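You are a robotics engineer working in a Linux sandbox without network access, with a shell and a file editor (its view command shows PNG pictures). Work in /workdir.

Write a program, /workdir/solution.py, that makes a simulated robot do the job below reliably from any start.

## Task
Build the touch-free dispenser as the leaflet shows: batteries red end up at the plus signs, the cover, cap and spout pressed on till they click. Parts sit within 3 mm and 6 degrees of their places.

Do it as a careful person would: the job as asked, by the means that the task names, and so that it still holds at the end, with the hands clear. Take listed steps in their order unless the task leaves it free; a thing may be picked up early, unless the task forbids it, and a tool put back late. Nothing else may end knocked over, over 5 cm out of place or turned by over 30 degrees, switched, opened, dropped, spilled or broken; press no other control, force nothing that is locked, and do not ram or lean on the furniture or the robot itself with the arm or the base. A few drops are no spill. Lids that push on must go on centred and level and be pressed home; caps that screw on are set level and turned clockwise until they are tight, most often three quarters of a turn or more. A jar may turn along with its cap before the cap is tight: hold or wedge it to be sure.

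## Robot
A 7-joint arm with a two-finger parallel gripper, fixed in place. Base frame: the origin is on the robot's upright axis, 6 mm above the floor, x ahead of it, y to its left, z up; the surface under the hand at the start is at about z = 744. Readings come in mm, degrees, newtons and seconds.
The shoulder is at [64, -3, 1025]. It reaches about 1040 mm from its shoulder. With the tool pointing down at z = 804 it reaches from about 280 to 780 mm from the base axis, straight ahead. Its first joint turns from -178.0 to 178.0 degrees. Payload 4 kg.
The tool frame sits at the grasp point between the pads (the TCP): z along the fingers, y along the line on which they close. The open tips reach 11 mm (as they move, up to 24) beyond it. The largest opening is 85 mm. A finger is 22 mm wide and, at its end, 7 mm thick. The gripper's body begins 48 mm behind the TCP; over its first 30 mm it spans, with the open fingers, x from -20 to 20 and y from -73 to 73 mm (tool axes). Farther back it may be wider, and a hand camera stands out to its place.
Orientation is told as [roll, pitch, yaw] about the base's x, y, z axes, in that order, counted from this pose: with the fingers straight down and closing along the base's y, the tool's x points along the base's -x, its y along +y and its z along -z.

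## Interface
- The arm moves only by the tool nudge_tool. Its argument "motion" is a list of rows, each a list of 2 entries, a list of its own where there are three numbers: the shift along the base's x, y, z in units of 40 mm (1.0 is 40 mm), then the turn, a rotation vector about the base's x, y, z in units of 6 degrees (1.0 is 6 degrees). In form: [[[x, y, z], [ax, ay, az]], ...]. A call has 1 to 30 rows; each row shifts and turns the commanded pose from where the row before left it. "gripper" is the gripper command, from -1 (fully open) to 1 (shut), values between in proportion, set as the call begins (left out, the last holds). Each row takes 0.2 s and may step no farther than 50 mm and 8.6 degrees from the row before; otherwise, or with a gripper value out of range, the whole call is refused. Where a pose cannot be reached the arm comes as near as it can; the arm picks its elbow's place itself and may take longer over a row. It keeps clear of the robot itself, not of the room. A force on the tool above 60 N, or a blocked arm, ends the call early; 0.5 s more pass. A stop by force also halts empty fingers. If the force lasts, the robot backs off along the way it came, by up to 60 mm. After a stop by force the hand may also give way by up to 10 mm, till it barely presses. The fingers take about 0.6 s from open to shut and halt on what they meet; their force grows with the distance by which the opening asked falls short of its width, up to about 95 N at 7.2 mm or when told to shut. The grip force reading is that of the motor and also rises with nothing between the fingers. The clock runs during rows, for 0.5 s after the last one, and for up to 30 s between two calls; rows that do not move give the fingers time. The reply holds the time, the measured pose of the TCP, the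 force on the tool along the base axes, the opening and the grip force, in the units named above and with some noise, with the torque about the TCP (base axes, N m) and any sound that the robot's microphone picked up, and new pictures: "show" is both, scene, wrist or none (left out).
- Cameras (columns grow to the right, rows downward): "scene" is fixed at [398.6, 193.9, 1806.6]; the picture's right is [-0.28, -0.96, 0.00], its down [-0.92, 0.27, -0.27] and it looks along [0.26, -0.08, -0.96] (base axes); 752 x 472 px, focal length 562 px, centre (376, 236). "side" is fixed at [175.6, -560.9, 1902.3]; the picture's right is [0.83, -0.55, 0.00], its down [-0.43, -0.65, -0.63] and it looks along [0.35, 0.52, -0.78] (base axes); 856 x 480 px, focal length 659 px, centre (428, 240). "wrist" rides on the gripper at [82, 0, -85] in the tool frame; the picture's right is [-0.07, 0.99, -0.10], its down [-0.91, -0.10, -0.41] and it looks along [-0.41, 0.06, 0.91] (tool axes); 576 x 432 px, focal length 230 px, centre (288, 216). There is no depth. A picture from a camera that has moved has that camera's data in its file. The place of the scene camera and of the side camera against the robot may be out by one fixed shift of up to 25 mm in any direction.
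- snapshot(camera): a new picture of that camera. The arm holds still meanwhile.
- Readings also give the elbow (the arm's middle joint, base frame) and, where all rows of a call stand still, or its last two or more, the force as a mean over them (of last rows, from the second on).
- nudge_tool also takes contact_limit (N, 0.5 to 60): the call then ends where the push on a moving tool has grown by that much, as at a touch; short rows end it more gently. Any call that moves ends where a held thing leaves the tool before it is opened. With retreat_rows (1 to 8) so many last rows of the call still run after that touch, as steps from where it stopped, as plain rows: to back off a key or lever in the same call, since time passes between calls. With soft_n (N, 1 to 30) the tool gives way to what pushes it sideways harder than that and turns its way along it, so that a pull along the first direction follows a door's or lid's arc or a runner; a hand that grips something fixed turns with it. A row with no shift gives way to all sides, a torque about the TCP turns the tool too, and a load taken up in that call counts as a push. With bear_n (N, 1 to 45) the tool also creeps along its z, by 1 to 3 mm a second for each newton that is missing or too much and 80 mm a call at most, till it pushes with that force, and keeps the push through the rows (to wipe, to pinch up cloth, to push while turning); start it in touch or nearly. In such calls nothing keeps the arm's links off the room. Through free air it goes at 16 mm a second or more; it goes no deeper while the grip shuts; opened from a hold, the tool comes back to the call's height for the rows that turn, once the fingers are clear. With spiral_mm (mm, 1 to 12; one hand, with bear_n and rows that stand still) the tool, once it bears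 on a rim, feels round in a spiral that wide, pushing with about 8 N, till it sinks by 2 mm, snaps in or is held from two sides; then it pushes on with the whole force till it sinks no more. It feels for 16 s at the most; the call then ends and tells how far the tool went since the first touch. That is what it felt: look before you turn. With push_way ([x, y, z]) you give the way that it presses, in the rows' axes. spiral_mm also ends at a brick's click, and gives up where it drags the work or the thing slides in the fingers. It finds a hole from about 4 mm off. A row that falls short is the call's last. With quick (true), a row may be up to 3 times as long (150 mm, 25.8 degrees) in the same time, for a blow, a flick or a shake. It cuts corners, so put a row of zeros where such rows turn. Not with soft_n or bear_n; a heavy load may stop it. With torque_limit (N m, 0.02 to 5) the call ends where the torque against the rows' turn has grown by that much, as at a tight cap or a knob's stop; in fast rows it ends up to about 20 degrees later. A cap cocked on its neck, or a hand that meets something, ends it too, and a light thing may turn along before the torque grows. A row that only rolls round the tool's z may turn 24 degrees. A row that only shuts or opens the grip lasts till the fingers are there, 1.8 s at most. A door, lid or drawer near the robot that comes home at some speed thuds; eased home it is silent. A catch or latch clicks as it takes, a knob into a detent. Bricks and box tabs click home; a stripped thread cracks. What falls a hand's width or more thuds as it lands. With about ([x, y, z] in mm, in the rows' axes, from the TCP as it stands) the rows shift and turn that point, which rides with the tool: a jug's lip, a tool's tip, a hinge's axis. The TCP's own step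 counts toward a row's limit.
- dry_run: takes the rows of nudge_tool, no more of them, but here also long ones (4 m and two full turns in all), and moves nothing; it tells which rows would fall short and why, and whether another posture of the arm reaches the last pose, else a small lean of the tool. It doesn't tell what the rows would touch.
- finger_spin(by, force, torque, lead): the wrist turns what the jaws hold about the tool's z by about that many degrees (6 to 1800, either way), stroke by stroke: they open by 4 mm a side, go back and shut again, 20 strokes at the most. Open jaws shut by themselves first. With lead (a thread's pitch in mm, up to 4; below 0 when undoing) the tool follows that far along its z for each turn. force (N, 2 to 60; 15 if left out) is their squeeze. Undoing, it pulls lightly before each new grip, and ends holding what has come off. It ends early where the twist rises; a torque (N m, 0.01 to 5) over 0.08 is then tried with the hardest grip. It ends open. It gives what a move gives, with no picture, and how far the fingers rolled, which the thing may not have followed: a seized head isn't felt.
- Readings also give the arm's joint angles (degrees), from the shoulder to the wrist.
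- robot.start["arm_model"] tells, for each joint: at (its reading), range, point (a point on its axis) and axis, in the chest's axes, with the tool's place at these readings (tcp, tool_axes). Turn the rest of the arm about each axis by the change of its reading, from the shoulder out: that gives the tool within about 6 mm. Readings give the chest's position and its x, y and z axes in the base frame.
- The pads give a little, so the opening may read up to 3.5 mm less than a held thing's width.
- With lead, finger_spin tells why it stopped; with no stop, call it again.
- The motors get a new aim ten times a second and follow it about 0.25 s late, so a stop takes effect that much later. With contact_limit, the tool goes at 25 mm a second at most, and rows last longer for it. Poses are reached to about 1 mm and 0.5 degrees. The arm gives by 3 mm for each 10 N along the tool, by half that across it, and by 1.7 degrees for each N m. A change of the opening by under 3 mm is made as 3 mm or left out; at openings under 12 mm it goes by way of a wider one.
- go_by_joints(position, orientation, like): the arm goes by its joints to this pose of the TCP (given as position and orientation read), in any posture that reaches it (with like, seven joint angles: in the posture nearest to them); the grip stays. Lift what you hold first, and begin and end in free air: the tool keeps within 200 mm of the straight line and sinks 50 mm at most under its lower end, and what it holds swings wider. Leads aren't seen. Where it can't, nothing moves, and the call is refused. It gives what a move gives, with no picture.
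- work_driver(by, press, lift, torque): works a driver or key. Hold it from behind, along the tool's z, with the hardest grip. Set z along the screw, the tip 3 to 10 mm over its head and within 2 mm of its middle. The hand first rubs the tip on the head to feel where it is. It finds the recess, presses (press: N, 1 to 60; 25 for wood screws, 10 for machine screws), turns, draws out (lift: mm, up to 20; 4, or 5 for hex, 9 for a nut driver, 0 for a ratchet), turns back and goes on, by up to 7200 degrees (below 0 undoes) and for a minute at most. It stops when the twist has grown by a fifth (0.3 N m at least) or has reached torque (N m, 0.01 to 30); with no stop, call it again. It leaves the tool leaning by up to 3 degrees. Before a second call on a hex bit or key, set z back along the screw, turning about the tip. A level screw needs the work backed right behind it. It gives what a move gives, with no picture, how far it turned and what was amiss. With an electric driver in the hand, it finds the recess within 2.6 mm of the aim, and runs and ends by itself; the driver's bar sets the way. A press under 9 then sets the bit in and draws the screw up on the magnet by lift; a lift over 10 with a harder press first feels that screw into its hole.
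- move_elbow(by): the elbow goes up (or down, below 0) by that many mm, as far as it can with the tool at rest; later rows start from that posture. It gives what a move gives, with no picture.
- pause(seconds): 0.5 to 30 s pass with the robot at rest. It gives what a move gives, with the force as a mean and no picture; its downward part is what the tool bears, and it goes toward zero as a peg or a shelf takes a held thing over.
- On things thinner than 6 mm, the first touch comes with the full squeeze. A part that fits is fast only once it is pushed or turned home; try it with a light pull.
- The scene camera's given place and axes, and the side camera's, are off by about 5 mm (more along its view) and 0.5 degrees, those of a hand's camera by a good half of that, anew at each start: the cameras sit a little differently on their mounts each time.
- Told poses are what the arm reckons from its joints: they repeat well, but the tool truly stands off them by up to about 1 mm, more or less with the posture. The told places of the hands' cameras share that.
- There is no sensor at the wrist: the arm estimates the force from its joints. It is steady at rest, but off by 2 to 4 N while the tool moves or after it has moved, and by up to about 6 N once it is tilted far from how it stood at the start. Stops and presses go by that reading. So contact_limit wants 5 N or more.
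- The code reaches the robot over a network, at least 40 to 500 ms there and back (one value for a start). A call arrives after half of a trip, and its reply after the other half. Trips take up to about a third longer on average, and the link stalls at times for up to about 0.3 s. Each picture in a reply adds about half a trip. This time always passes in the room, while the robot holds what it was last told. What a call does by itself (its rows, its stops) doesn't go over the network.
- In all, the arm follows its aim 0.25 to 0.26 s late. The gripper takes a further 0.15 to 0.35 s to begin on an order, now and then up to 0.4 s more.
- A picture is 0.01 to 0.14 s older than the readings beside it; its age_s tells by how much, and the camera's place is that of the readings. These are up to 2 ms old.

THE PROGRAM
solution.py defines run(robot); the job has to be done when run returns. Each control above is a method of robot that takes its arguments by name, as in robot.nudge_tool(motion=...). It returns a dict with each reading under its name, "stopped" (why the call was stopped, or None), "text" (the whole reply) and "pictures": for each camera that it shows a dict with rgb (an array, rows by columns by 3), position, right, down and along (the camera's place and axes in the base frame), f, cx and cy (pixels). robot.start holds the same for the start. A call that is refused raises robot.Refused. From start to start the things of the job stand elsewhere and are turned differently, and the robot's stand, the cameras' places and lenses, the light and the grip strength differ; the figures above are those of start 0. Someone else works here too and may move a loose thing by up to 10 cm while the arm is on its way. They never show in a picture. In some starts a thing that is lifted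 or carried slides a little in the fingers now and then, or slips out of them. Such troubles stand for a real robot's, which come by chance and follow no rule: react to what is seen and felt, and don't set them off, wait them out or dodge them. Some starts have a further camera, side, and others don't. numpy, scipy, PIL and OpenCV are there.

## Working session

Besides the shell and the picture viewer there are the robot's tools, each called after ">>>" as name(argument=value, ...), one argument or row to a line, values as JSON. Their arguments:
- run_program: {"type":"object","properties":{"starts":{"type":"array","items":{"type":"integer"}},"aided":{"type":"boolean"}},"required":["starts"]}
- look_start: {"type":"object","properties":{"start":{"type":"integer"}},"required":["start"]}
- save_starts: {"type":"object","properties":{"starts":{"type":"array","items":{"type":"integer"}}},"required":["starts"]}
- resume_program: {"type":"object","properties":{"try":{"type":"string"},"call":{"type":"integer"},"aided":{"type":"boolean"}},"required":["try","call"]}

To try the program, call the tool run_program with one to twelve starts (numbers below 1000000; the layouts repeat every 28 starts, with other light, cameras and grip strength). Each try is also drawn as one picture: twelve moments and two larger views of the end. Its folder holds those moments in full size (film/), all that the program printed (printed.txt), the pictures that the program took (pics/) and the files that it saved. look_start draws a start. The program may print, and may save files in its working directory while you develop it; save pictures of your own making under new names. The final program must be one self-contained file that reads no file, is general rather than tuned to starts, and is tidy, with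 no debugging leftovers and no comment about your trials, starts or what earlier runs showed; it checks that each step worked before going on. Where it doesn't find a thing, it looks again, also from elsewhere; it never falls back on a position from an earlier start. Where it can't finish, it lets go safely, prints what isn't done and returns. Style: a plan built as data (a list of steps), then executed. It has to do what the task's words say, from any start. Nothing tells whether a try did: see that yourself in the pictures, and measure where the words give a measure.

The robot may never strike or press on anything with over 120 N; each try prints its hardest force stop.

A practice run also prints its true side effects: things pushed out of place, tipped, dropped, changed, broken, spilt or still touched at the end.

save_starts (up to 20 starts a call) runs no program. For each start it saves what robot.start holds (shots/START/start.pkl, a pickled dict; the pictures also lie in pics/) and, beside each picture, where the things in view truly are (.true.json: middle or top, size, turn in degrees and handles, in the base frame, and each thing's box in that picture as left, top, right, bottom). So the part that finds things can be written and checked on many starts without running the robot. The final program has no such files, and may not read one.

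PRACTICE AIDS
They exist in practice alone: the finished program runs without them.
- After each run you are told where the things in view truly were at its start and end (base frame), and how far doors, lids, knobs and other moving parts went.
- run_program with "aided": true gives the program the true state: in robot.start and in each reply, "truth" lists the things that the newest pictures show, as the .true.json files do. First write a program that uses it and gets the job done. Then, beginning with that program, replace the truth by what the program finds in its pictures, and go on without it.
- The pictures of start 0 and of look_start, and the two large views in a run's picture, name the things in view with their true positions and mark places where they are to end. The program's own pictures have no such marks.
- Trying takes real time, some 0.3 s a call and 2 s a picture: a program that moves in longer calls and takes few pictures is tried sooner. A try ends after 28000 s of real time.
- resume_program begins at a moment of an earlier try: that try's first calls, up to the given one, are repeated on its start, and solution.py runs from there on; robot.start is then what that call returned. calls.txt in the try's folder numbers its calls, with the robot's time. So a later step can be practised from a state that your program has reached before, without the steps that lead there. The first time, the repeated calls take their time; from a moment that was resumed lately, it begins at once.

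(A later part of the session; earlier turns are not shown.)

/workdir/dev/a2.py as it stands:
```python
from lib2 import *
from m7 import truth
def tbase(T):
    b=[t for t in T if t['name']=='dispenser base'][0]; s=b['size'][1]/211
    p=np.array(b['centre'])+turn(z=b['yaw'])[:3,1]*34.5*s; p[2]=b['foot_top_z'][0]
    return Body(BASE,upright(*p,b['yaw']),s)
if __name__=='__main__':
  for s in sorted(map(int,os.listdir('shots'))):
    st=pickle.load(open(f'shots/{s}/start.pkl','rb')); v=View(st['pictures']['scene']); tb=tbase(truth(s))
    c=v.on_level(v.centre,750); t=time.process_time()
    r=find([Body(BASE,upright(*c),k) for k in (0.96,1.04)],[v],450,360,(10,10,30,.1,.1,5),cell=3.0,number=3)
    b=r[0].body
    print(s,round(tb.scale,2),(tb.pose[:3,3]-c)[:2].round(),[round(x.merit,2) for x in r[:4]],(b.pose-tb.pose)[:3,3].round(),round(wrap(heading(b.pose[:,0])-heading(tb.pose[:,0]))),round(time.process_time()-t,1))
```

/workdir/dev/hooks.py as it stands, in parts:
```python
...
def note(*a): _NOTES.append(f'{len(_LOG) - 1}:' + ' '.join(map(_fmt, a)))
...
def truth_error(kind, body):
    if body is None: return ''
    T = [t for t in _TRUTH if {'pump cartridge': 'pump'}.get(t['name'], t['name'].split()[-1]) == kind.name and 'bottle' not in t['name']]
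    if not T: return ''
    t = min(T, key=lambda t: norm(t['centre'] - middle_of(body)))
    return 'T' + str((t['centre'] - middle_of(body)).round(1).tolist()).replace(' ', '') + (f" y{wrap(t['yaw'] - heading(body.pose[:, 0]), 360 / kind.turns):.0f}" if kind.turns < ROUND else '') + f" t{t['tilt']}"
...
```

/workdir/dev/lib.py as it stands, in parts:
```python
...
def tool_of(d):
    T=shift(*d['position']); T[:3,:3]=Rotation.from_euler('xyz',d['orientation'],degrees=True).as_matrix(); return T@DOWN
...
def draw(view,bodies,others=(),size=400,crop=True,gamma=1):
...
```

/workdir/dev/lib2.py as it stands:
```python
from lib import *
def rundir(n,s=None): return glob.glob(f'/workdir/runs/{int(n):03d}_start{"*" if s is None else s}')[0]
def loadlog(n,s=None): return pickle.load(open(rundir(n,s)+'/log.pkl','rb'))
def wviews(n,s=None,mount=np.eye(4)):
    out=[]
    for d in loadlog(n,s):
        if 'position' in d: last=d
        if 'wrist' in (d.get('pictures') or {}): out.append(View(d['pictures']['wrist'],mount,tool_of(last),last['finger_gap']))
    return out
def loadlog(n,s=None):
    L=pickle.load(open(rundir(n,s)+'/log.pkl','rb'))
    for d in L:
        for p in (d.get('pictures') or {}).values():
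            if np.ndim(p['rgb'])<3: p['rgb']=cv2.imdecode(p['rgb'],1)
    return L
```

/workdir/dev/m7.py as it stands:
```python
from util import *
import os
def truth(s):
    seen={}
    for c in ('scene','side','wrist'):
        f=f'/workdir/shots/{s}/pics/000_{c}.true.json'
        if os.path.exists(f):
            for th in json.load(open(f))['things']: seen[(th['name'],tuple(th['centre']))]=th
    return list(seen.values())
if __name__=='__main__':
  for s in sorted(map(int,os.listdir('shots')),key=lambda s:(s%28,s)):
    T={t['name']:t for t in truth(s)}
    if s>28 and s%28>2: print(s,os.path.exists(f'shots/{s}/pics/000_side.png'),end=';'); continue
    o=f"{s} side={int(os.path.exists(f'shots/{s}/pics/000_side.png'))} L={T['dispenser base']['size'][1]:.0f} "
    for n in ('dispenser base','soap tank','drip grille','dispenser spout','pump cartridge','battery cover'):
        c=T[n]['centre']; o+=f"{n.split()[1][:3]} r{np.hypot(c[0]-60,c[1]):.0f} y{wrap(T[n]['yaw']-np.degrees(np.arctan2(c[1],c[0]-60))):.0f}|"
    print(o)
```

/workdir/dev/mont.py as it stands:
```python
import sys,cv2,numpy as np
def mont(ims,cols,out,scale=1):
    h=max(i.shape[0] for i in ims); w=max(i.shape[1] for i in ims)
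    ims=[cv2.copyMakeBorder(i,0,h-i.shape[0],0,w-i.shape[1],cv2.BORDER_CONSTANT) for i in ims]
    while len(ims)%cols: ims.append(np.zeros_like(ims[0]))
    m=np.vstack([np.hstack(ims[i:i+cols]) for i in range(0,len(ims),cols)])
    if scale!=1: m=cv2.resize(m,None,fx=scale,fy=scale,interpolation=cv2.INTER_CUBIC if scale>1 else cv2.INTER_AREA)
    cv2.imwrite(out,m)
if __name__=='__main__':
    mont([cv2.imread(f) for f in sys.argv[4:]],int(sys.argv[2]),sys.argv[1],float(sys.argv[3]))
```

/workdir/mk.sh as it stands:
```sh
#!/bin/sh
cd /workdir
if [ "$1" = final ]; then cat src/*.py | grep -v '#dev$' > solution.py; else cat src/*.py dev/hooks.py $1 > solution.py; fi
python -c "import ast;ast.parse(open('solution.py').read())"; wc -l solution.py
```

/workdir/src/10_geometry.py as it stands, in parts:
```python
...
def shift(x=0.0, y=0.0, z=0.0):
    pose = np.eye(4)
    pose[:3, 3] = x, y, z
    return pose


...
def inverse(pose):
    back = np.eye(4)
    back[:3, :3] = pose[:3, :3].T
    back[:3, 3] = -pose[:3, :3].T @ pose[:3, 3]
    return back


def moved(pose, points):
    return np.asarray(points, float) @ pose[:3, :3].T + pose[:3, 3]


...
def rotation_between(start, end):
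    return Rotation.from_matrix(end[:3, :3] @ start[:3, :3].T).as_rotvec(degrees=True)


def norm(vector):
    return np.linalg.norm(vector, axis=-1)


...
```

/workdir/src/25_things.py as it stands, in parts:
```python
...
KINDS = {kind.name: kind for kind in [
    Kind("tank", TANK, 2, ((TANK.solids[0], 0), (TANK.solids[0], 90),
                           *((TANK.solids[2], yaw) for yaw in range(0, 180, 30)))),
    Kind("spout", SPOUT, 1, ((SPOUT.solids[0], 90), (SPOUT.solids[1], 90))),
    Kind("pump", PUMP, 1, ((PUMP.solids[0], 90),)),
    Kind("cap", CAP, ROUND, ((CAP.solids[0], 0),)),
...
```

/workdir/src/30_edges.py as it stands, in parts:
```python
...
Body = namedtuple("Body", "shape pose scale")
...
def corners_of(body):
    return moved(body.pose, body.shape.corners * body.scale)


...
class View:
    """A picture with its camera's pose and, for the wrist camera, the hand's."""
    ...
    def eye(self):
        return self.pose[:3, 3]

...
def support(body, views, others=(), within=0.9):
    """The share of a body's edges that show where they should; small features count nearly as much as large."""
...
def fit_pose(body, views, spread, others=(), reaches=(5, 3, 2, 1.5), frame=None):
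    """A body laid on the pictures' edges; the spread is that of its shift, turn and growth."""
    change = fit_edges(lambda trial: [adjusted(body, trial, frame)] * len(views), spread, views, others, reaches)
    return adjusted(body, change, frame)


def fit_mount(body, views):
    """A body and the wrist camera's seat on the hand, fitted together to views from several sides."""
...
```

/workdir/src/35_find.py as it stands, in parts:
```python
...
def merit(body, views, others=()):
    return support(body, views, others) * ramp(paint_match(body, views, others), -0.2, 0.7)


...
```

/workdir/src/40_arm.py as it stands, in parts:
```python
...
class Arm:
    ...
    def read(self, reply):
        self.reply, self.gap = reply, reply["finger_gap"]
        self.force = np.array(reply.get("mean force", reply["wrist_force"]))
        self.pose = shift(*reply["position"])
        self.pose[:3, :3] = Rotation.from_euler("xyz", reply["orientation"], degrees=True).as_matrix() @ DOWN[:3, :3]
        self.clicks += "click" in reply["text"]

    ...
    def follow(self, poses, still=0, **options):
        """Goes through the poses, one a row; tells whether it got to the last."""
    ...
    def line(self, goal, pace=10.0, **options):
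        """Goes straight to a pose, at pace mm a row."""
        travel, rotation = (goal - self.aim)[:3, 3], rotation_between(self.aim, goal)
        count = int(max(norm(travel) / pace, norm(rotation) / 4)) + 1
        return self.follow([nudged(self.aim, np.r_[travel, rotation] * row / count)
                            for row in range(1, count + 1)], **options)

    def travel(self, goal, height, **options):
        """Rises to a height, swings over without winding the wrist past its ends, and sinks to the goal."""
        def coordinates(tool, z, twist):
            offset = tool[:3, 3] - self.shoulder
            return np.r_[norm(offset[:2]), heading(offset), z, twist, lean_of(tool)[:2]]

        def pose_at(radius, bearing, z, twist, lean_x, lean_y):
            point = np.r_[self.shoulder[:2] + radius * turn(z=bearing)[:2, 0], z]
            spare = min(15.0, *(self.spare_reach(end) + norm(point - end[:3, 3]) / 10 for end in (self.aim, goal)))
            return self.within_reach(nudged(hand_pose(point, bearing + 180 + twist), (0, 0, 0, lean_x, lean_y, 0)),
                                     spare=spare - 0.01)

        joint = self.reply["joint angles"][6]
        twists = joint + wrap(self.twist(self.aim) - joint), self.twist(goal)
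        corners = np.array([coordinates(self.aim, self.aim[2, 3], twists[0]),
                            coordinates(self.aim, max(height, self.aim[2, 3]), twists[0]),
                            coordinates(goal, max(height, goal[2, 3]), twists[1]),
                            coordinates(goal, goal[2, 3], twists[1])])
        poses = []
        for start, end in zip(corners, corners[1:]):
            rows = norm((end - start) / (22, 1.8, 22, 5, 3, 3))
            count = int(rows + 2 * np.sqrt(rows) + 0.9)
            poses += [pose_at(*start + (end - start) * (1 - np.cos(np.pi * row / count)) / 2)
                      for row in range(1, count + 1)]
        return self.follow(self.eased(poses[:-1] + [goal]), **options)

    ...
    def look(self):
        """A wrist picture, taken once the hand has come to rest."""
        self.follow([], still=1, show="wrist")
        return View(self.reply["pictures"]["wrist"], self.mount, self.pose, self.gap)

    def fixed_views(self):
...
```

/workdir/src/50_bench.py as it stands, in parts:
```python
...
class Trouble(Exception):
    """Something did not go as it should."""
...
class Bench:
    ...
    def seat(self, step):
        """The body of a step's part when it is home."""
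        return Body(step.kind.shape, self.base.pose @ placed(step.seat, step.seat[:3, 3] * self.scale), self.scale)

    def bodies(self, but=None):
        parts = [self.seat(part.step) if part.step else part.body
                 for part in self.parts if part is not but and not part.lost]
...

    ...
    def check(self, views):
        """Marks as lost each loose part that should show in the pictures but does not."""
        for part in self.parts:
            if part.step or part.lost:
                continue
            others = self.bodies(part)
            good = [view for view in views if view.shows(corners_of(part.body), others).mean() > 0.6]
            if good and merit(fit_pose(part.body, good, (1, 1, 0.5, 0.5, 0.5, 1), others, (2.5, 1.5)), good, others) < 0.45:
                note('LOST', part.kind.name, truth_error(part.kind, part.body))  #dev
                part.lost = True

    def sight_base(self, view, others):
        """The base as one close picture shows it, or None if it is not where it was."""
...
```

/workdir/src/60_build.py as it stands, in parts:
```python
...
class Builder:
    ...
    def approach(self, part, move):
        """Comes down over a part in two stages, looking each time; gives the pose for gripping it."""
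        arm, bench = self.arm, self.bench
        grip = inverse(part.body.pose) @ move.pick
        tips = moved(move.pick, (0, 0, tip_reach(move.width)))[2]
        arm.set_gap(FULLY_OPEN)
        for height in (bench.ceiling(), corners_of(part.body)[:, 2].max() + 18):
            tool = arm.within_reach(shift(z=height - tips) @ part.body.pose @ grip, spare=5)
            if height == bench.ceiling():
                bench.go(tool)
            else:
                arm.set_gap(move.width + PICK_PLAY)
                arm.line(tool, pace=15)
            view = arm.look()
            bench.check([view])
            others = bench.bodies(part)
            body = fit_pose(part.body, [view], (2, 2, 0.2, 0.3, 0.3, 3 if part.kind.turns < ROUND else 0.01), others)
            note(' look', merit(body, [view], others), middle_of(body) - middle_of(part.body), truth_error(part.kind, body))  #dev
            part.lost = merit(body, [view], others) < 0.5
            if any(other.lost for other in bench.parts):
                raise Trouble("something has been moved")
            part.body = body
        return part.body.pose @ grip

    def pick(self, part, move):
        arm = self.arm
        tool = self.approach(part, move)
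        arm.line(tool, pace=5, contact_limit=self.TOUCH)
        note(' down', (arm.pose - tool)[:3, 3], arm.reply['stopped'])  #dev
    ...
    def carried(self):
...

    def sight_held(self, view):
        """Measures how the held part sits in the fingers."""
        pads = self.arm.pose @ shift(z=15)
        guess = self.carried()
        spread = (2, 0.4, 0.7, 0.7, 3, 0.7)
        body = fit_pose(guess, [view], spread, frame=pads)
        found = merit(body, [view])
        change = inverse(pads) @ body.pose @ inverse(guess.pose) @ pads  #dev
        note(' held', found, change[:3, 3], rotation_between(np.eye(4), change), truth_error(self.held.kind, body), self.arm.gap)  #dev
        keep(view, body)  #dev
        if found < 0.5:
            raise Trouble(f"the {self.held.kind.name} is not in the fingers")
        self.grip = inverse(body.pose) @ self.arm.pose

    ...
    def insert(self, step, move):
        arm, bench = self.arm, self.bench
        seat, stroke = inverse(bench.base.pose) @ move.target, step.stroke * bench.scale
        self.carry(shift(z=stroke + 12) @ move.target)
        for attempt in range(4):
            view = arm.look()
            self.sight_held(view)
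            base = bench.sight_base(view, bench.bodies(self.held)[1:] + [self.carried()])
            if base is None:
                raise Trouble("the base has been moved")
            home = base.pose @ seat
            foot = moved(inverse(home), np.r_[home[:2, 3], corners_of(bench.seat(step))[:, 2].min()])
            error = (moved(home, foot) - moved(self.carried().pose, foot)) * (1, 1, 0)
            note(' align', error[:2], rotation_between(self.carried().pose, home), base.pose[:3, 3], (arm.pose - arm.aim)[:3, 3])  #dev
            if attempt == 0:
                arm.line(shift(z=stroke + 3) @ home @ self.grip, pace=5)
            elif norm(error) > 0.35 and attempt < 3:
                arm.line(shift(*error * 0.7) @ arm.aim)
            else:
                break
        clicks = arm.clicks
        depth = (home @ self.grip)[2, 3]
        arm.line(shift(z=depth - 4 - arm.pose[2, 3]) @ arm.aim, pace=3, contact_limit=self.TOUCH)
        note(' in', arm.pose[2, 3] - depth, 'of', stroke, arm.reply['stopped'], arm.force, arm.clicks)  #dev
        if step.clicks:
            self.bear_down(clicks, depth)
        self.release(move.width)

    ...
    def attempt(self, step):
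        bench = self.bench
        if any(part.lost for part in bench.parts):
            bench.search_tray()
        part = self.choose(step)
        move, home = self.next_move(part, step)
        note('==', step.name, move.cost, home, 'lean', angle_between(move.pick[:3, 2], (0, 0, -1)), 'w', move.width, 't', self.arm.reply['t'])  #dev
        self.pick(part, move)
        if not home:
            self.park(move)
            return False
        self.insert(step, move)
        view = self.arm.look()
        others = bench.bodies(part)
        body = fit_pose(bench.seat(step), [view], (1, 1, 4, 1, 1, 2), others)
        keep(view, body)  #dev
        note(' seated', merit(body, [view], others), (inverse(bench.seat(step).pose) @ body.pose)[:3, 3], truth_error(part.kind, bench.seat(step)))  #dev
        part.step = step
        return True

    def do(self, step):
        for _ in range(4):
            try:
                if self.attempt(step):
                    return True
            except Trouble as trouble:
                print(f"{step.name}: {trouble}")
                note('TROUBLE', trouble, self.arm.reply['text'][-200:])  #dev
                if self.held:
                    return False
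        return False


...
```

```bash
cd /workdir && tail -1 runs/012_start0/notes.txt; cat > dev/kv.py <<'E'
from lib2 import *
# usage: kv.py run start [calls...]  -> kept overlays (or whole pictures for listed calls)
n,s=map(int,sys.argv[1:3]); L=loadlog(n,s); K=pickle.load(open(rundir(n,s)+'/kept.pkl','rb')); sel=sys.argv[3:]
ims=[]
V=lambda i,m: View(L[i]['pictures']['wrist'],m,tool_of(L[i]),L[i]['finger_gap'])
for i,name,pose,k,m in K:
    if not sel or str(i) in sel or name[0] in sel:
        im=draw(V(i,m),[Body(KINDS[name[0]].shape,pose,k)],size=320,crop=14,gamma=.7); cv2.putText(im,str(i),(5,20),0,.6,(0,255,255),2); ims.append(im)
for x in sel:
    if x[0]=='w':
        im=np.ascontiguousarray(list(L[int(x[1:])]['pictures'].values())[0]['rgb'][...,::-1]); cv2.putText(im,x,(5,20),0,.6,(0,255,255),2); ims.append(im)
mont(ims,min(len(ims),3 if any(x[0]=='w' for x in sel) else 5),'v/kv.png')
E
python dev/kv.py 12 0 34 40 58 64 w72 w80
```

```text
96:cpu 41.20
```

View /workdir/v/kv.png

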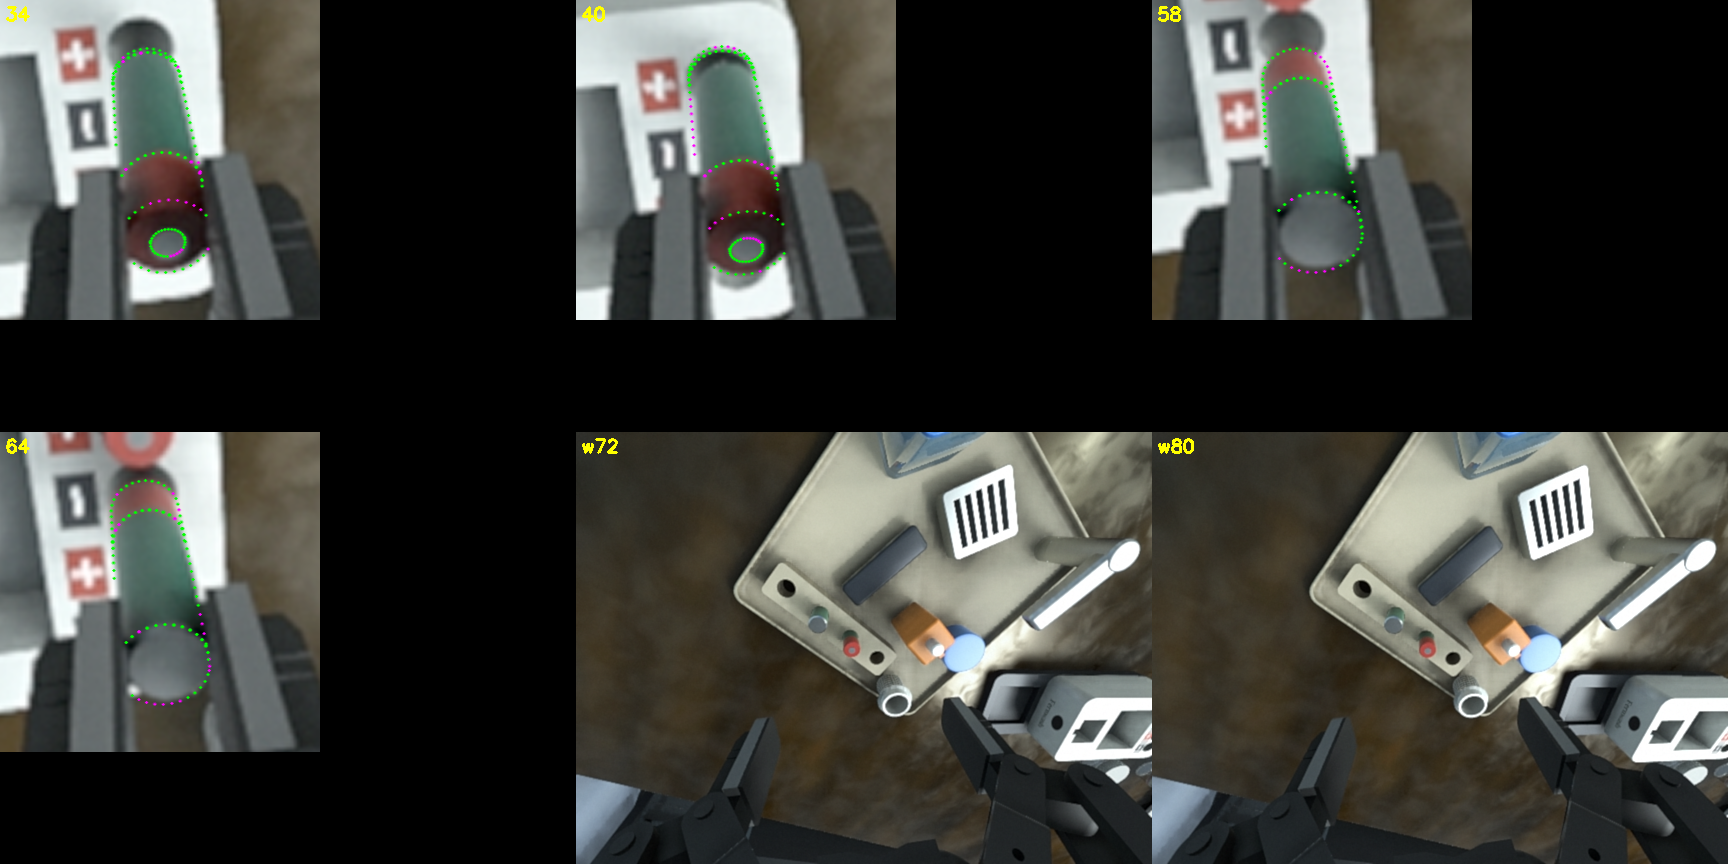

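```bash
cd /workdir && python - <<'E'
p='src/50_bench.py'; s=open(p).read()
s=s.replace('''            if good and merit(fit_pose(part.body, good, (1, 1, 0.5, 0.5, 0.5, 1), others, (2.5, 1.5)), good, others) < 0.45:
                note('LOST', part.kind.name, truth_error(part.kind, part.body))  #dev
                part.lost = True
''','''            if good:
                body = fit_pose(part.body, good, (1, 1, 0.5, 0.5, 0.5, 1), others, (2.5, 1.5))
                part.lost = support(body, good, others) < 0.5
                if support(body, good, others) < 0.65: note('LOW', part.kind.name, support(body, good, others), truth_error(part.kind, part.body))  #dev
''')
open(p,'w').write(s)
p='src/40_arm.py'; s=open(p).read()
s=s.replace('''        self.follow([], still=1, show="wrist")
''','''        self.follow([], still=1, show="wrist")
        self.aim = self.pose
''')
s=s.replace("(22, 1.8, 22, 5, 3, 3)","(36, 3, 34, 9, 4, 4)").replace("int(rows + 2 * np.sqrt(rows) + 0.9)","int(rows + 1.5 * np.sqrt(rows) + 0.9)")
open(p,'w').write(s)
p='src/60_build.py'; s=open(p).read()
s=s.replace("note(' look', merit(body","note(' look', support(body").replace("part.lost = merit(body, [view], others) < 0.5","part.lost = support(body, [view], others) < 0.55")
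a=s.index("        pads = self.arm.pose @ shift(z=15)"); b=s.index("        change = inverse(pads)")
s=s[:a]+'''        pads, guess = self.arm.pose @ shift(z=15), self.carried()
        body = fit_pose(guess, [view], (0.4, 0.3, 0.3, 0.4, 0.5, 0.4), reaches=(2, 1.5), frame=pads)
        found = support(body, [view])
'''+s[b:]
a=s.index("        for attempt in range(4):"); b=s.index("        clicks = arm.clicks\n")
s=s[:a]+'''        view = arm.look()
        self.sight_held(view)
        base = bench.sight_base(view, bench.bodies(self.held)[1:] + [self.carried()])
        if base is None:
            raise Trouble("the base has been moved")
        home = base.pose @ seat
        foot = moved(inverse(home), np.r_[home[:2, 3], corners_of(bench.seat(step))[:, 2].min()])
        arm.line(shift(z=stroke + 3) @ home @ self.grip, pace=5, still=1)
        for attempt in range(4):
            error = (moved(home, foot) - moved(self.carried().pose, foot)) * (1, 1, 0)
            note(' align', error[:2], rotation_between(self.carried().pose, home), base.pose[:3, 3], (arm.pose - arm.aim)[:3, 3])  #dev
            if norm(error) < 0.35 or attempt == 3:
                break
            arm.line(shift(*error * 0.7) @ arm.aim, still=1)
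'''+s[b:]
s=s.replace("note(' seated', merit(","note(' seated', support(").replace("self.arm.reply['text'][-200:])","self.arm.reply['stopped'])")
open(p,'w').write(s)
E
./mk.sh
```

```text
1275 solution.py
```

>>> run_program(
  starts=[0,1,13,15],
  aided=true,
)

```text
start 0: the program ran to its end; ended at 608 s after 280 calls; force stops 0; side effects: the hand isn't clear of td spout; picture: runs/013_start0/film.png
truly, at the start (base frame, mm): dispenser base middle [639.0, -77.0, 775.0], turned -158.0 degrees; battery middle [637.0, 294.0, 775.0], turned 54.0 degrees; battery middle [628.0, 260.0, 775.0], turned 5.0 degrees; battery middle [618.0, 225.0, 775.0], turned 36.0 degrees; battery middle [609.0, 191.0, 775.0], turned 179.0 degrees; drip grille middle [762.0, 170.0, 758.0], turned 138.0 degrees; pump cartridge middle [653.0, 169.0, 787.0], turned -22.0 degrees; soap tank middle [787.0, 248.0, 800.0], turned -46.0 degrees; tank strainer middle [576.0, 154.0, 769.0], turned -114.0 degrees; battery cover middle [688.0, 224.0, 756.0], turned 156.0 degrees; tank cap middle [651.0, 112.0, 763.0], turned 38.0 degrees; dispenser spout middle [744.0, 92.0, 784.0], turned -105.0 degrees
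truly, at the end (base frame, mm): dispenser base middle [640.0, -77.0, 775.0], turned -158.0 degrees; battery middle [647.0, -172.0, 790.0], turned 91.0 degrees; battery middle [683.0, -158.0, 790.0], turned 88.0 degrees; battery middle [666.0, -165.0, 790.0], turned 118.0 degrees; battery middle [700.0, -151.0, 790.0], turned -100.0 degrees; drip grille middle [612.0, -10.0, 760.0], turned 22.0 degrees; pump cartridge middle [634.0, -65.0, 806.0], turned -158.0 degrees; soap tank middle [655.0, -116.0, 832.0], turned -158.0 degrees; tank strainer middle [655.0, -116.0, 873.0], turned -99.0 degrees; battery cover middle [674.0, -161.0, 813.0], turned -158.0 degrees; tank cap middle [655.0, -116.0, 883.0], turned -30.0 degrees; dispenser spout middle [624.0, -39.0, 867.0], turned -158.0 degrees; jar lid middle [578.0, -241.0, 774.0], turned 5.0 degrees; dosing cup middle [824.0, -91.0, 769.0], turned -118.0 degrees; travel jar middle [578.0, -241.0, 760.0], turned 5.0 degrees; sponge middle [711.0, -286.0, 761.0]
truly, parts that move: white spray button slides from 0 (shut) to 5 (open) mm: -0 at the start, -0 to -0 on the way, -0 at the end; blue spray button slides from 0 (shut) to 5 (open) mm: -0 at the start, -0 to -0 on the way, -0 at the end
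grille: something has been moved

start 1: the program ran to its end; ended at 341 s after 147 calls; force stops 0; side effects: td drip is still touched; picture: runs/013_start1/film.png
truly, at the start (base frame, mm): dispenser base middle [627.0, -96.0, 782.0], turned -75.0 degrees; battery middle [629.0, 256.0, 782.0], turned -12.0 degrees; battery middle [596.0, 236.0, 782.0], turned -89.0 degrees; battery middle [613.0, 188.0, 782.0], turned 71.0 degrees; battery middle [605.0, 153.0, 782.0], turned 100.0 degrees; drip grille middle [747.0, 118.0, 765.0], turned -106.0 degrees; pump cartridge middle [664.0, 128.0, 794.0], turned -27.0 degrees; soap tank middle [797.0, 201.0, 807.0], turned -139.0 degrees; tank strainer middle [571.0, 100.0, 776.0], turned -178.0 degrees; battery cover middle [683.0, 203.0, 763.0], turned -96.0 degrees; tank cap middle [665.0, 70.0, 770.0], turned -111.0 degrees; dispenser spout middle [742.0, 59.0, 791.0], turned -103.0 degrees; bottle cap middle [588.0, -445.0, 833.0], turned -145.0 degrees; jar lid middle [585.0, -318.0, 781.0], turned -47.0 degrees; travel jar middle [585.0, -318.0, 768.0], turned -47.0 degrees; medium travel bottle middle [588.0, -445.0, 795.0], turned -145.0 degrees
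truly, at the end (base frame, mm): dispenser base middle [627.0, -96.0, 782.0], turned -75.0 degrees; battery middle [711.0, -63.0, 796.0], turned -72.0 degrees; battery middle [721.0, -99.0, 796.0], turned 166.0 degrees; battery middle [717.0, -80.0, 796.0], turned 41.0 degrees; battery middle [707.0, -45.0, 796.0], turned -5.0 degrees; drip grille middle [618.0, 83.0, 795.0], turned -155.0 degrees; pump cartridge middle [614.0, -99.0, 846.0], turned -75.0 degrees; soap tank middle [797.0, 201.0, 807.0], turned -139.0 degrees; tank strainer middle [568.0, 102.0, 776.0], turned 180.0 degrees; battery cover middle [714.0, -72.0, 821.0], turned 105.0 degrees; tank cap middle [666.0, 70.0, 770.0], turned -112.0 degrees; dispenser spout middle [741.0, 59.0, 791.0], turned -103.0 degrees; dispenser parts tray middle [695.0, 155.0, 765.0], turned -103.0 degrees; slim spray bottle middle [698.0, 329.0, 797.0], turned 14.0 degrees; spray top middle [698.0, 329.0, 805.0], turned 14.0 degrees; spray hood middle [698.0, 329.0, 857.0], turned 14.0 degrees
truly, parts that move: white spray button slides from 0 (shut) to 5 (open) mm: -0 at the start, -0 to -0 on the way, -0 at the end; blue spray button slides from 0 (shut) to 5 (open) mm: -0 at the start, -0 to -0 on the way, -0 at the end
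grille: the grille is not in the fingers

start 13: the program ran to its end; ended at 45 s after 13 calls; force stops 0; side effects: none; picture: runs/013_start13/film.png
truly, at the start (base frame, mm): dispenser base middle [593.0, 25.0, 785.0], turned -103.0 degrees; battery middle [551.0, 355.0, 786.0], turned 20.0 degrees; battery middle [578.0, 304.0, 786.0], turned 55.0 degrees; battery middle [552.0, 295.0, 786.0], turned -176.0 degrees; battery middle [519.0, 278.0, 786.0], turned -87.0 degrees; drip grille middle [672.0, 222.0, 770.0], turned -48.0 degrees; pump cartridge middle [598.0, 228.0, 797.0], turned 65.0 degrees; soap tank middle [720.0, 285.0, 809.0], turned 128.0 degrees; tank strainer middle [505.0, 208.0, 780.0], turned -144.0 degrees; battery cover middle [624.0, 316.0, 768.0], turned -79.0 degrees; tank cap middle [573.0, 187.0, 774.0], turned -55.0 degrees; dispenser spout middle [657.0, 161.0, 794.0], turned -110.0 degrees; dispenser parts tray middle [625.0, 255.0, 770.0], turned -110.0 degrees
truly, at the end (base frame, mm): dispenser base middle [593.0, 25.0, 785.0], turned -103.0 degrees; battery middle [551.0, 355.0, 786.0], turned 20.0 degrees; battery middle [578.0, 304.0, 786.0], turned 55.0 degrees; battery middle [552.0, 295.0, 786.0], turned -176.0 degrees; battery middle [519.0, 278.0, 786.0], turned -87.0 degrees; drip grille middle [672.0, 222.0, 770.0], turned -48.0 degrees; pump cartridge middle [598.0, 228.0, 797.0], turned 65.0 degrees; soap tank middle [720.0, 285.0, 809.0], turned 128.0 degrees; tank strainer middle [505.0, 208.0, 780.0], turned -144.0 degrees; battery cover middle [624.0, 316.0, 768.0], turned -79.0 degrees; tank cap middle [573.0, 187.0, 774.0], turned -55.0 degrees; dispenser spout middle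 [657.0, 161.0, 794.0], turned -110.0 degrees; dosing cup middle [784.0, -57.0, 782.0], turned -110.0 degrees; sponge middle [742.0, -208.0, 774.0]; dispenser parts tray middle [625.0, 255.0, 770.0], turned -110.0 degrees; jar lid middle [562.0, -168.0, 786.0], turned 50.0 degrees
truly, parts that move: white spray button slides from 0 (shut) to 5 (open) mm: -0 at the start, -0 to -0 on the way, -0 at the end
Traceback (most recent call last):
  File "solution.py", line 1271, in run
    try: _run(_Spy(robot))
         ~~~~^^^^^^^^^^^^^
  File "solution.py", line 1231, in run
    plan = plan_for(builder.bench.survey())
                    ~~~~~~~~~~~~~~~~~~~~^^
  File "solution.py", line 939, in survey
    signs = self.measure_base()
  File "solution.py", line 958, in measure_base
    raise Trouble("the base could not be measured")
<run_path>.Trouble: the base could not be measured

start 15: the program ran to its end; ended at 650 s after 285 calls; force stops 0; side effects: the hand isn't clear of td spout; picture: runs/013_start15/film.png
truly, at the start (base frame, mm): dispenser base middle [621.0, 76.0, 788.0], turned -99.0 degrees; battery middle [545.0, 388.0, 789.0], turned 77.0 degrees; battery middle [545.0, 353.0, 789.0], turned -87.0 degrees; battery middle [545.0, 317.0, 789.0], turned -59.0 degrees; battery middle [544.0, 282.0, 789.0], turned -77.0 degrees; drip grille middle [696.0, 288.0, 771.0], turned 16.0 degrees; pump cartridge middle [584.0, 279.0, 800.0], turned -4.0 degrees; soap tank middle [713.0, 365.0, 814.0], turned -9.0 degrees; tank strainer middle [531.0, 212.0, 783.0], turned 32.0 degrees; battery cover middle [600.0, 360.0, 770.0], turned -116.0 degrees; tank cap middle [602.0, 228.0, 776.0], turned -146.0 degrees; dispenser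 spout middle [700.0, 219.0, 798.0], turned -91.0 degrees; bottle cap middle [593.0, -257.0, 839.0], turned -48.0 degrees; jar lid middle [587.0, -115.0, 787.0], turned 21.0 degrees; travel jar middle [587.0, -115.0, 774.0], turned 21.0 degrees; medium travel bottle middle [593.0, -257.0, 801.0], turned -48.0 degrees
truly, at the end (base frame, mm): dispenser base middle [621.0, 76.0, 788.0], turned -99.0 degrees; battery middle [713.0, 71.0, 803.0], turned -141.0 degrees; battery middle [713.0, 20.0, 826.0], turned -8.0 degrees; battery middle [715.0, 91.0, 803.0], turned -22.0 degrees; battery middle [710.0, 54.0, 803.0], turned 18.0 degrees; drip grille middle [550.0, 87.0, 773.0], turned -99.0 degrees; pump cartridge middle [608.0, 78.0, 819.0], turned -99.0 degrees; soap tank middle [662.0, 71.0, 845.0], turned 81.0 degrees; tank strainer middle [663.0, 71.0, 886.0], turned 21.0 degrees; battery cover middle [715.0, 56.0, 838.0], turned -98.0 degrees; tank cap middle [662.0, 71.0, 896.0], turned -155.0 degrees; dispenser spout middle [580.0, 82.0, 880.0], turned -98.0 degrees; jar lid middle [587.0, -115.0, 787.0], turned 21.0 degrees; dosing cup middle [770.0, -18.0, 782.0], turned -107.0 degrees; travel jar middle [587.0, -115.0, 774.0], turned 21.0 degrees; sponge middle [693.0, -115.0, 774.0]
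truly, parts that move: white spray button slides from 0 (shut) to 5 (open) mm: -0 at the start, -0 to -0 on the way, -0 at the end; blue spray button slides from 0 (shut) to 5 (open) mm: -0 at the start, -0 to -0 on the way, -0 at the end
grille: something has been moved
```

```bash
cd /workdir; sed -n '/== cover/,$p' runs/013_start0/notes.txt | grep -v 'align\| look' | cut -c1-150
```

```text
96:== cover 3.98 True lean 5.04 w 23.93 t 239.80
103: down [0.18 0.04 0.47] None
104: grip 0.17 45.00 [0.44 -0.78 0.22]
107: held 0.60 [0.11 0.16 0.03] [-0.04 0.01 -0.10] T[1.7,0.2,-0.3] y0 t1 24.10
109: in 2.27 of 11.49 stopped in row 6: the force on the tool changed by as much as was asked; the commanded pose now lies on the row's line, as far a
110:  push 2.07 [-1.10 -0.40 5.10] 0
111:  push 1.77 [-1.70 -0.30 7.60] 0
112:  push 1.27 [-2.60 -0.10 10.40] 0
113:  push 1.27 [-3.80 0.20 13.60] 0
114:   >> heard=snap
114:  push 0.87 [-6.80 -0.10 15.50] 0
115:  push 0.77 [-7.20 0.20 18.50] 0
116:  push 0.77 [-8.50 0.60 22.30] 0
117:  push 0.77 [-9.80 1.00 25.30] 0
118:  push 0.67 [-11.70 1.80 28.80] 0
119:  push 0.67 [-13.40 3.10 32.80] 0
120:  push 0.57 [-13.30 4.20 33.60] 0
121:  push 0.57 [-15.20 3.10 36.00] 0
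122:  push 0.47 [-16.70 3.90 41.30] 0
123:  push 0.37 [-18.00 4.80 44.10] 0
127: seated 0.90 [0.08 0.15 -0.68] T[1.5,0.4,0.6] y0 t0
127:== pump 0.87 True lean 0.36 w 33.12 t 295.20
134: down [0.42 -0.37 -0.49] None
135: grip 0.18 45.10 [0.04 0.50 0.33]
139: held 0.95 [0.12 0.19 0.18] [-0.00 0.09 0.06] T[0.3,-0.7,-0.5] y0 t0 33.30
141: in 0.76 of 37.61 None [-1.90 -1.60 5.60] 0
144: seated 0.98 [-0.57 -0.23 -0.37] T[1.2,-0.1,0.6] y-0 t0
144:== grille 3.01 True lean 5.98 w 58.51 t 335.50
150:LOW tank 0.47 T[0.8,-0.6,0.0] y0 t0
150:TROUBLE something has been moved None
156:seek tank 0.84 T[0.9,-0.3,-0.4] y-0 t0
156:== grille 3.01 True lean 6.03 w 58.51 t 368.60
162:LOW tank 0.59 T[0.9,-0.3,-0.4] y-0 t0
163: down [0.00 0.49 0.02] None
164: grip -0.11 36.60 [-1.47 -0.91 -0.14]
168: held 0.86 [0.20 0.15 -0.30] [0.07 -0.58 -0.11] T[0.8,-1.2,0.4] y-0 t0 58.40
173: in -0.51 of 7.84 stopped in row 5: the force on the tool changed by as much as was asked; the commanded pose now lies on the row's line, as far a
176: seated 0.98 [0.41 0.24 -0.78] T[0.7,-1.2,-0.3] y-0 t0
176:== tank 2.34 True lean 18.43 w 58.51 t 407.90
183: down [0.72 0.03 -0.06] None
184: grip -0.11 37.20 [-1.08 -1.65 0.42]
188: held 0.83 [-0.54 0.08 0.10] [-0.14 -0.07 -0.02] T[0.5,-1.1,-0.8] y0 t0 58.40
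193: in 0.96 of 25.08 stopped in row 11: the force on the tool changed by as much as was asked; the commanded pose now lies on the row's line, as far 
196: seated 0.84 [-0.79 -0.44 -1.35] T[1.3,-0.4,0.6] y-0 t0
196:== strainer 6.85 True lean 1.62 w 30.09 t 457.90
203: down [0.55 0.12 0.02] None
204: grip -1.39 27.00 [-0.71 -0.98 -1.09]
207: held 0.86 [0.11 -0.03 -0.01] [-0.01 0.68 -0.00] T[1.4,0.2,0.3] t2 28.70
212: in -0.08 of 31.35 None [-1.30 -1.50 4.60] 0
215: seated 0.94 [-0.73 -0.42 -0.22] T[1.8,0.5,0.6] t0
215:== cap 1.09 True lean 0.81 w 44.20 t 495.00
222: down [0.35 0.10 -0.59] None
223: grip -0.30 36.10 [-0.31 -1.42 0.10]
226: held 0.64 [-0.31 0.16 -0.09] [-0.02 -0.03 -0.02] T[0.3,-0.7,-0.7] t0 43.90
228:   >> heard=snap
228: in 0.02 of 24.03 stopped in row 11: the force on the tool changed by as much as was asked; the commanded pose now lies on the row's line, as far 
229:  push -0.18 [-0.40 -0.50 4.10] 0
230:  push -0.08 [-2.40 -0.30 7.60] 0
231:  push -0.18 [-1.70 -0.30 9.90] 0
232:  push -0.18 [-2.60 -0.10 13.90] 0
233:  push -0.18 [-3.40 0.20 16.90] 0
234:  push -0.28 [-4.30 0.40 19.70] 0
235:  push -0.28 [-5.70 0.80 24.10] 0
236:  push -0.28 [-6.50 1.00 26.90] 0
237:  push -0.28 [-7.50 1.30 29.70] 0
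238:  push -0.38 [-8.70 1.60 34.00] 0
239:  push -0.38 [-9.60 1.90 36.80] 0
240:  push -0.48 [-10.50 2.10 39.50] 0
241:  push -1.48 [-11.40 2.40 42.20] 0
242:  push -3.38 [-11.30 2.40 42.30] 0
246: seated 0.92 [0.32 0.50 -0.09] T[0.7,-1.4,-0.2] t0
246:== spout 0.88 True lean 8.45 w 22.78 t 550.80
253: down [0.34 1.34 -0.65] None
254: grip 0.02 37.40 [-1.65 -0.14 0.72]
257: held 0.61 [0.15 0.10 0.04] [-0.14 0.16 -0.02] T[0.8,-0.7,0.2] y-0 t2 22.80
262: in 0.60 of 13.58 stopped in row 7: the force on the tool changed by as much as was asked; the commanded pose now lies on the row's line, as far a
263:  push 0.30 [-1.90 0.40 4.60] 0
264:  push 0.10 [-1.30 0.00 7.50] 0
265:   >> heard=snap
265:  push -0.90 [-2.20 0.20 9.80] 0
266:  push -0.90 [-2.80 0.20 12.50] 0
267:  push -1.00 [-3.60 0.30 17.00] 0
268:  push -1.00 [-4.30 0.40 20.20] 0
269:  push -0.90 [-5.80 1.00 24.90] 0
270:  push -1.00 [-6.60 1.50 28.20] 0
271:  push -1.00 [-6.40 1.50 31.00] 0
272:  push -1.10 [-7.80 1.90 35.60] 0
273:  push -1.40 [-8.30 1.90 38.10] 0
274:  push -2.60 [-9.50 2.30 40.10] 0
275:  push -4.50 [-10.00 1.40 40.70] 0
276:  push -6.50 [-8.10 1.00 41.00] 0
280: seated 0.72 [0.30 0.18 -2.02] T[0.9,-0.7,0.5] y-0 t0
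280:cpu 54.43
```

View /workdir/runs/013_start0/film.png

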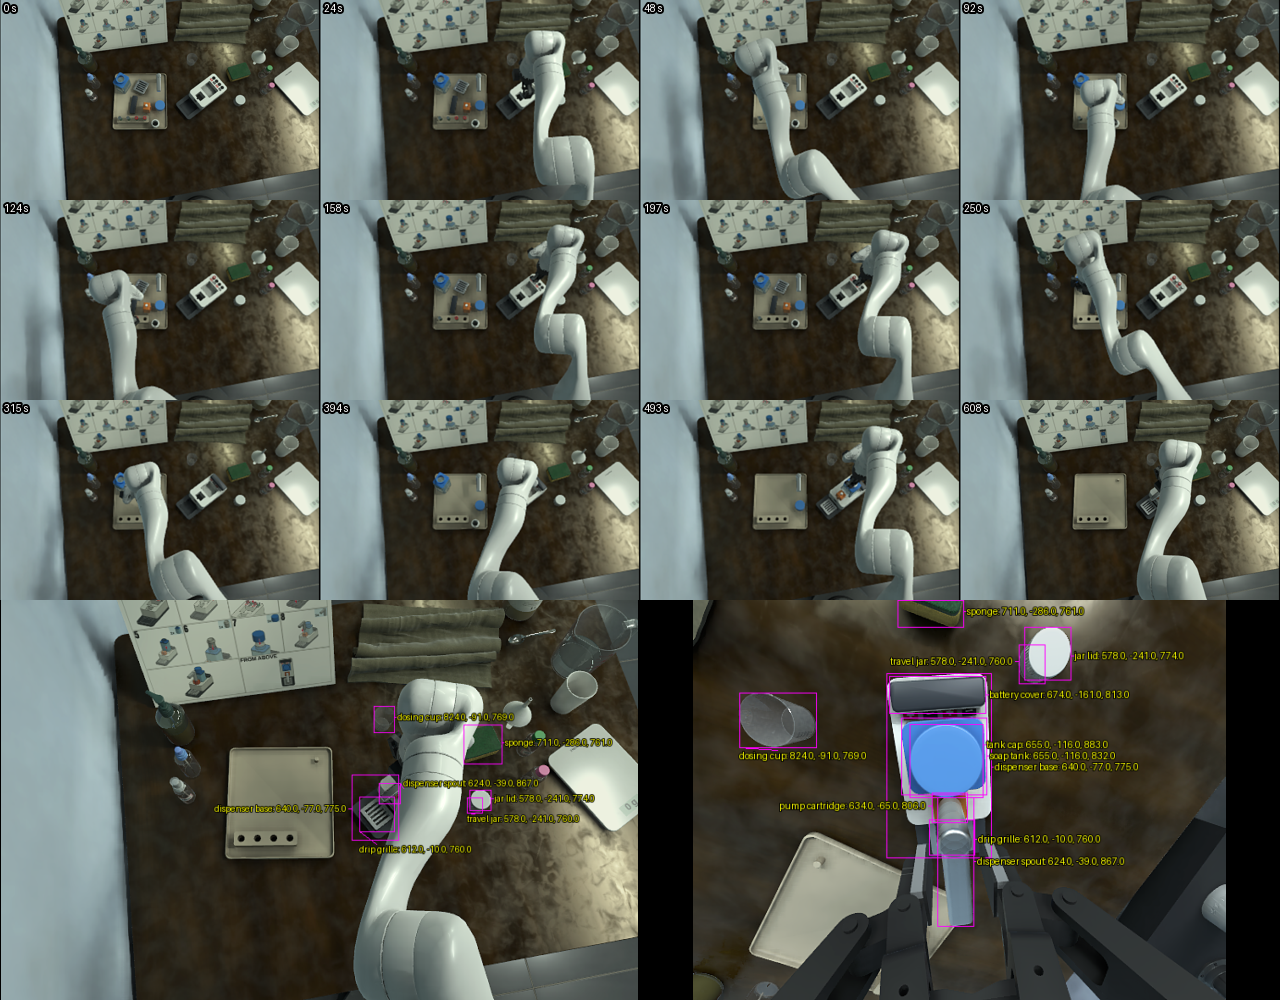

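```bash
cd /workdir && sed -i "s/arm.reply\['stopped'\]/bool(arm.reply['stopped'])/; s/self.bool(arm/bool(self.arm/" src/60_build.py; head -1 runs/013_start13/notes.txt; sed -n '/== pump/,$p' runs/013_start1/notes.txt | cut -c1-130; sed -n '/== battery 4/,/== cover/p' runs/013_start15/notes.txt | cut -c1-130; grep -h 'align' runs/013_start15/notes.txt | head -24 | cut -c1-100 | awk '{print $1,$3,$4,$5,$6,$7}' | paste - -; grep -h LOW runs/013_start*/notes.txt
```

```text
13:calib [-0.35 1.66 -0.40] [622.19 22.01 755.24] 0.97 [0.98 0.63 0.90 0.52 0.97]
119:== pump 0.76 True lean 0.29 w 32.89 t 275.40
123: look 0.91 [-0.13 -0.16 0.00] T[0.1,-0.1,1.6] y-1 t0
126: look 0.94 [-0.01 -0.09 0.01] T[0.1,-0.0,1.6] y-1 t0
127: down [-0.03 0.21 -0.62] None
128: grip 0.31 16.90 [0.50 1.32 0.71]
131: held 0.91 [-0.23 -0.28 -0.04] [0.13 -0.45 -0.07] T[0.0,0.1,1.8] y-0 t0 33.20
132: align [-0.07 -0.34] [0.08 -0.39 0.14] [661.32 -86.47 750.65] [0.50 0.43 0.17]
133: in 33.42 of 37.35 stopped in row 5: the force on the tool changed by as much as was asked; the commanded pose now lies on the
136: seated 0.55 [-0.41 0.00 1.05] T[-0.4,0.4,34.6] y-0 t0
136:== grille 3.20 False lean 0.50 w 53.96 t 312.00
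139: look 0.99 [-0.07 -0.17 -0.05] T[-0.3,-0.4,2.1] y0 t0
142: look 0.83 [-0.13 -0.24 -0.10] T[-0.2,-0.1,2.2] y1 t0
143: down [-0.53 0.51 -0.09] None
144: grip -0.06 17.20 [-0.29 -0.40 0.19]
147: held 0.34 [0.07 0.12 0.18] [-0.09 0.10 -0.01] T[-0.8,0.2,7.5] y-0 t5 53.90
147:TROUBLE the grille is not in the fingers None
147:cpu 38.83
73:== battery 4 4.00 True lean 0.61 w 14.54 t 206.80
76: look 0.86 [0.12 0.24 -0.00] T[-0.4,0.2,1.5] t180
79: look 0.75 [-0.19 0.01 -0.00] T[-0.2,0.2,1.5] t180
80: down [0.72 -0.34 -0.56] None
81: grip -0.24 27.10 [0.26 0.12 0.97]
85: held 0.67 [-0.44 0.34 -0.18] [-0.35 0.36 -0.00] T[-0.0,0.1,-0.1] t179 14.30
86: align [-0.37 -0.36] [-0.10 -0.05 -0.02] [656.54 70.51 756.34] [0.42 0.25 -0.26]
87: align [-0.36 -0.26] [-0.10 -0.05 0.08] [656.54 70.51 756.34] [0.68 0.41 -0.06]
88: align [0.64 -0.46] [-0.10 -0.05 0.08] [656.54 70.51 756.34] [-0.07 0.79 -0.06]
89: align [-0.26 0.74] [-0.10 -0.05 0.08] [656.54 70.51 756.34] [0.39 -0.08 -0.36]
90: in 42.07 of 41.83 stopped in row 5: the force on the tool changed by as much as was asked; the commanded pose now lies on the 
93: seated 0.56 [-0.40 -0.21 2.40] T[3.0,19.0,0.9] t0
93:== cover 1.61 True lean 3.60 w 23.95 t 250.30
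31: [-0.06 -0.39] [-0.08 0.33 -0.25]	32: [0.04 0.51] [-0.08 0.33 -0.25]
33: [-0.16 -0.49] [-0.08 0.33 -0.25]	34: [-0.16 0.61] [-0.08 0.33 -0.25]
51: [0.21 -0.29] [0.09 0.10 0.17]	52: [-0.00 -0.17] [0.11 0.20 0.27]
69: [0.32 0.11] [-0.19 -0.06 -0.01]	86: [-0.37 -0.36] [-0.10 -0.05 -0.02]
87: [-0.36 -0.26] [-0.10 -0.05 0.08]	88: [0.64 -0.46] [-0.10 -0.05 0.08]
89: [-0.26 0.74] [-0.10 -0.05 0.08]	105: [-4.28 -2.63] [-0.12 0.99 0.03]
106: [-2.58 -2.17] [-0.19 1.20 -0.07]	107: [-0.79 -1.52] [-0.29 1.21 -0.17]
108: [0.06 -0.72] [-0.30 1.12 -0.07]	139: [-0.54 -0.17] [0.11 -0.05 0.27]
140: [0.16 -0.37] [0.11 -0.05 0.27]	141: [0.26 -0.27] [0.11 -0.05 0.27]
142: [-0.24 0.03] [0.11 -0.05 0.27]	171: [0.74 -0.24] [-0.02 0.16 -0.11]
172: [-0.46 -0.24] [-0.02 0.16 -0.11]	173: [-0.56 -0.34] [-0.02 0.16 -0.21]
174: [0.34 0.26] [-0.02 0.16 -0.21]	191: [-0.31 -0.36] [-0.07 0.02 0.05]
150:LOW tank 0.47 T[0.8,-0.6,0.0] y0 t0
162:LOW tank 0.59 T[0.9,-0.3,-0.4] y-0 t0
152:LOW spout 0.38 T[-0.0,-1.4,-0.3] y-0 t4
221:LOW spout 0.54 T[0.2,-1.4,-0.6] y-0 t4
```

```bash
cd /workdir && cat > dev/a13.py <<'E'
from lib2 import *
from a2 import tbase
L=loadlog(13,13); vs=wviews(13,13)[1:]
tb=tbase(L[0]['truth']); print(tb.pose[:3,3],tb.scale)
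b,m=fit_mount(tb,vs)
for v in vs: v.mount=m
print(b.pose[:3,3],b.scale,m[:3,3],rotation_between(np.eye(4),m),[support(b,[v]) for v in vs])
E
python dev/a13.py;  python dev/kv.py 13 0 107 226 257 280 188 207 168 139 w150; cp v/kv.png v/kv1.png; python dev/kv.py 13 15 w152 w221; python dev/mont.py v/kv.png 1 0.9 v/kv1.png; 
```

```text
[625.5  17.5 757. ] 0.966824644549763
[625.19  17.33 756.28] 0.9699375553864144 [ 4.58 -0.04 -1.97] [0.31 0.26 0.02] [np.float64(0.9816793073550059), np.float64(0.9625564490060576), np.float64(0.9146037120244974), np.float64(0.9356457393664301), np.float64(0.953889431239683)]
```

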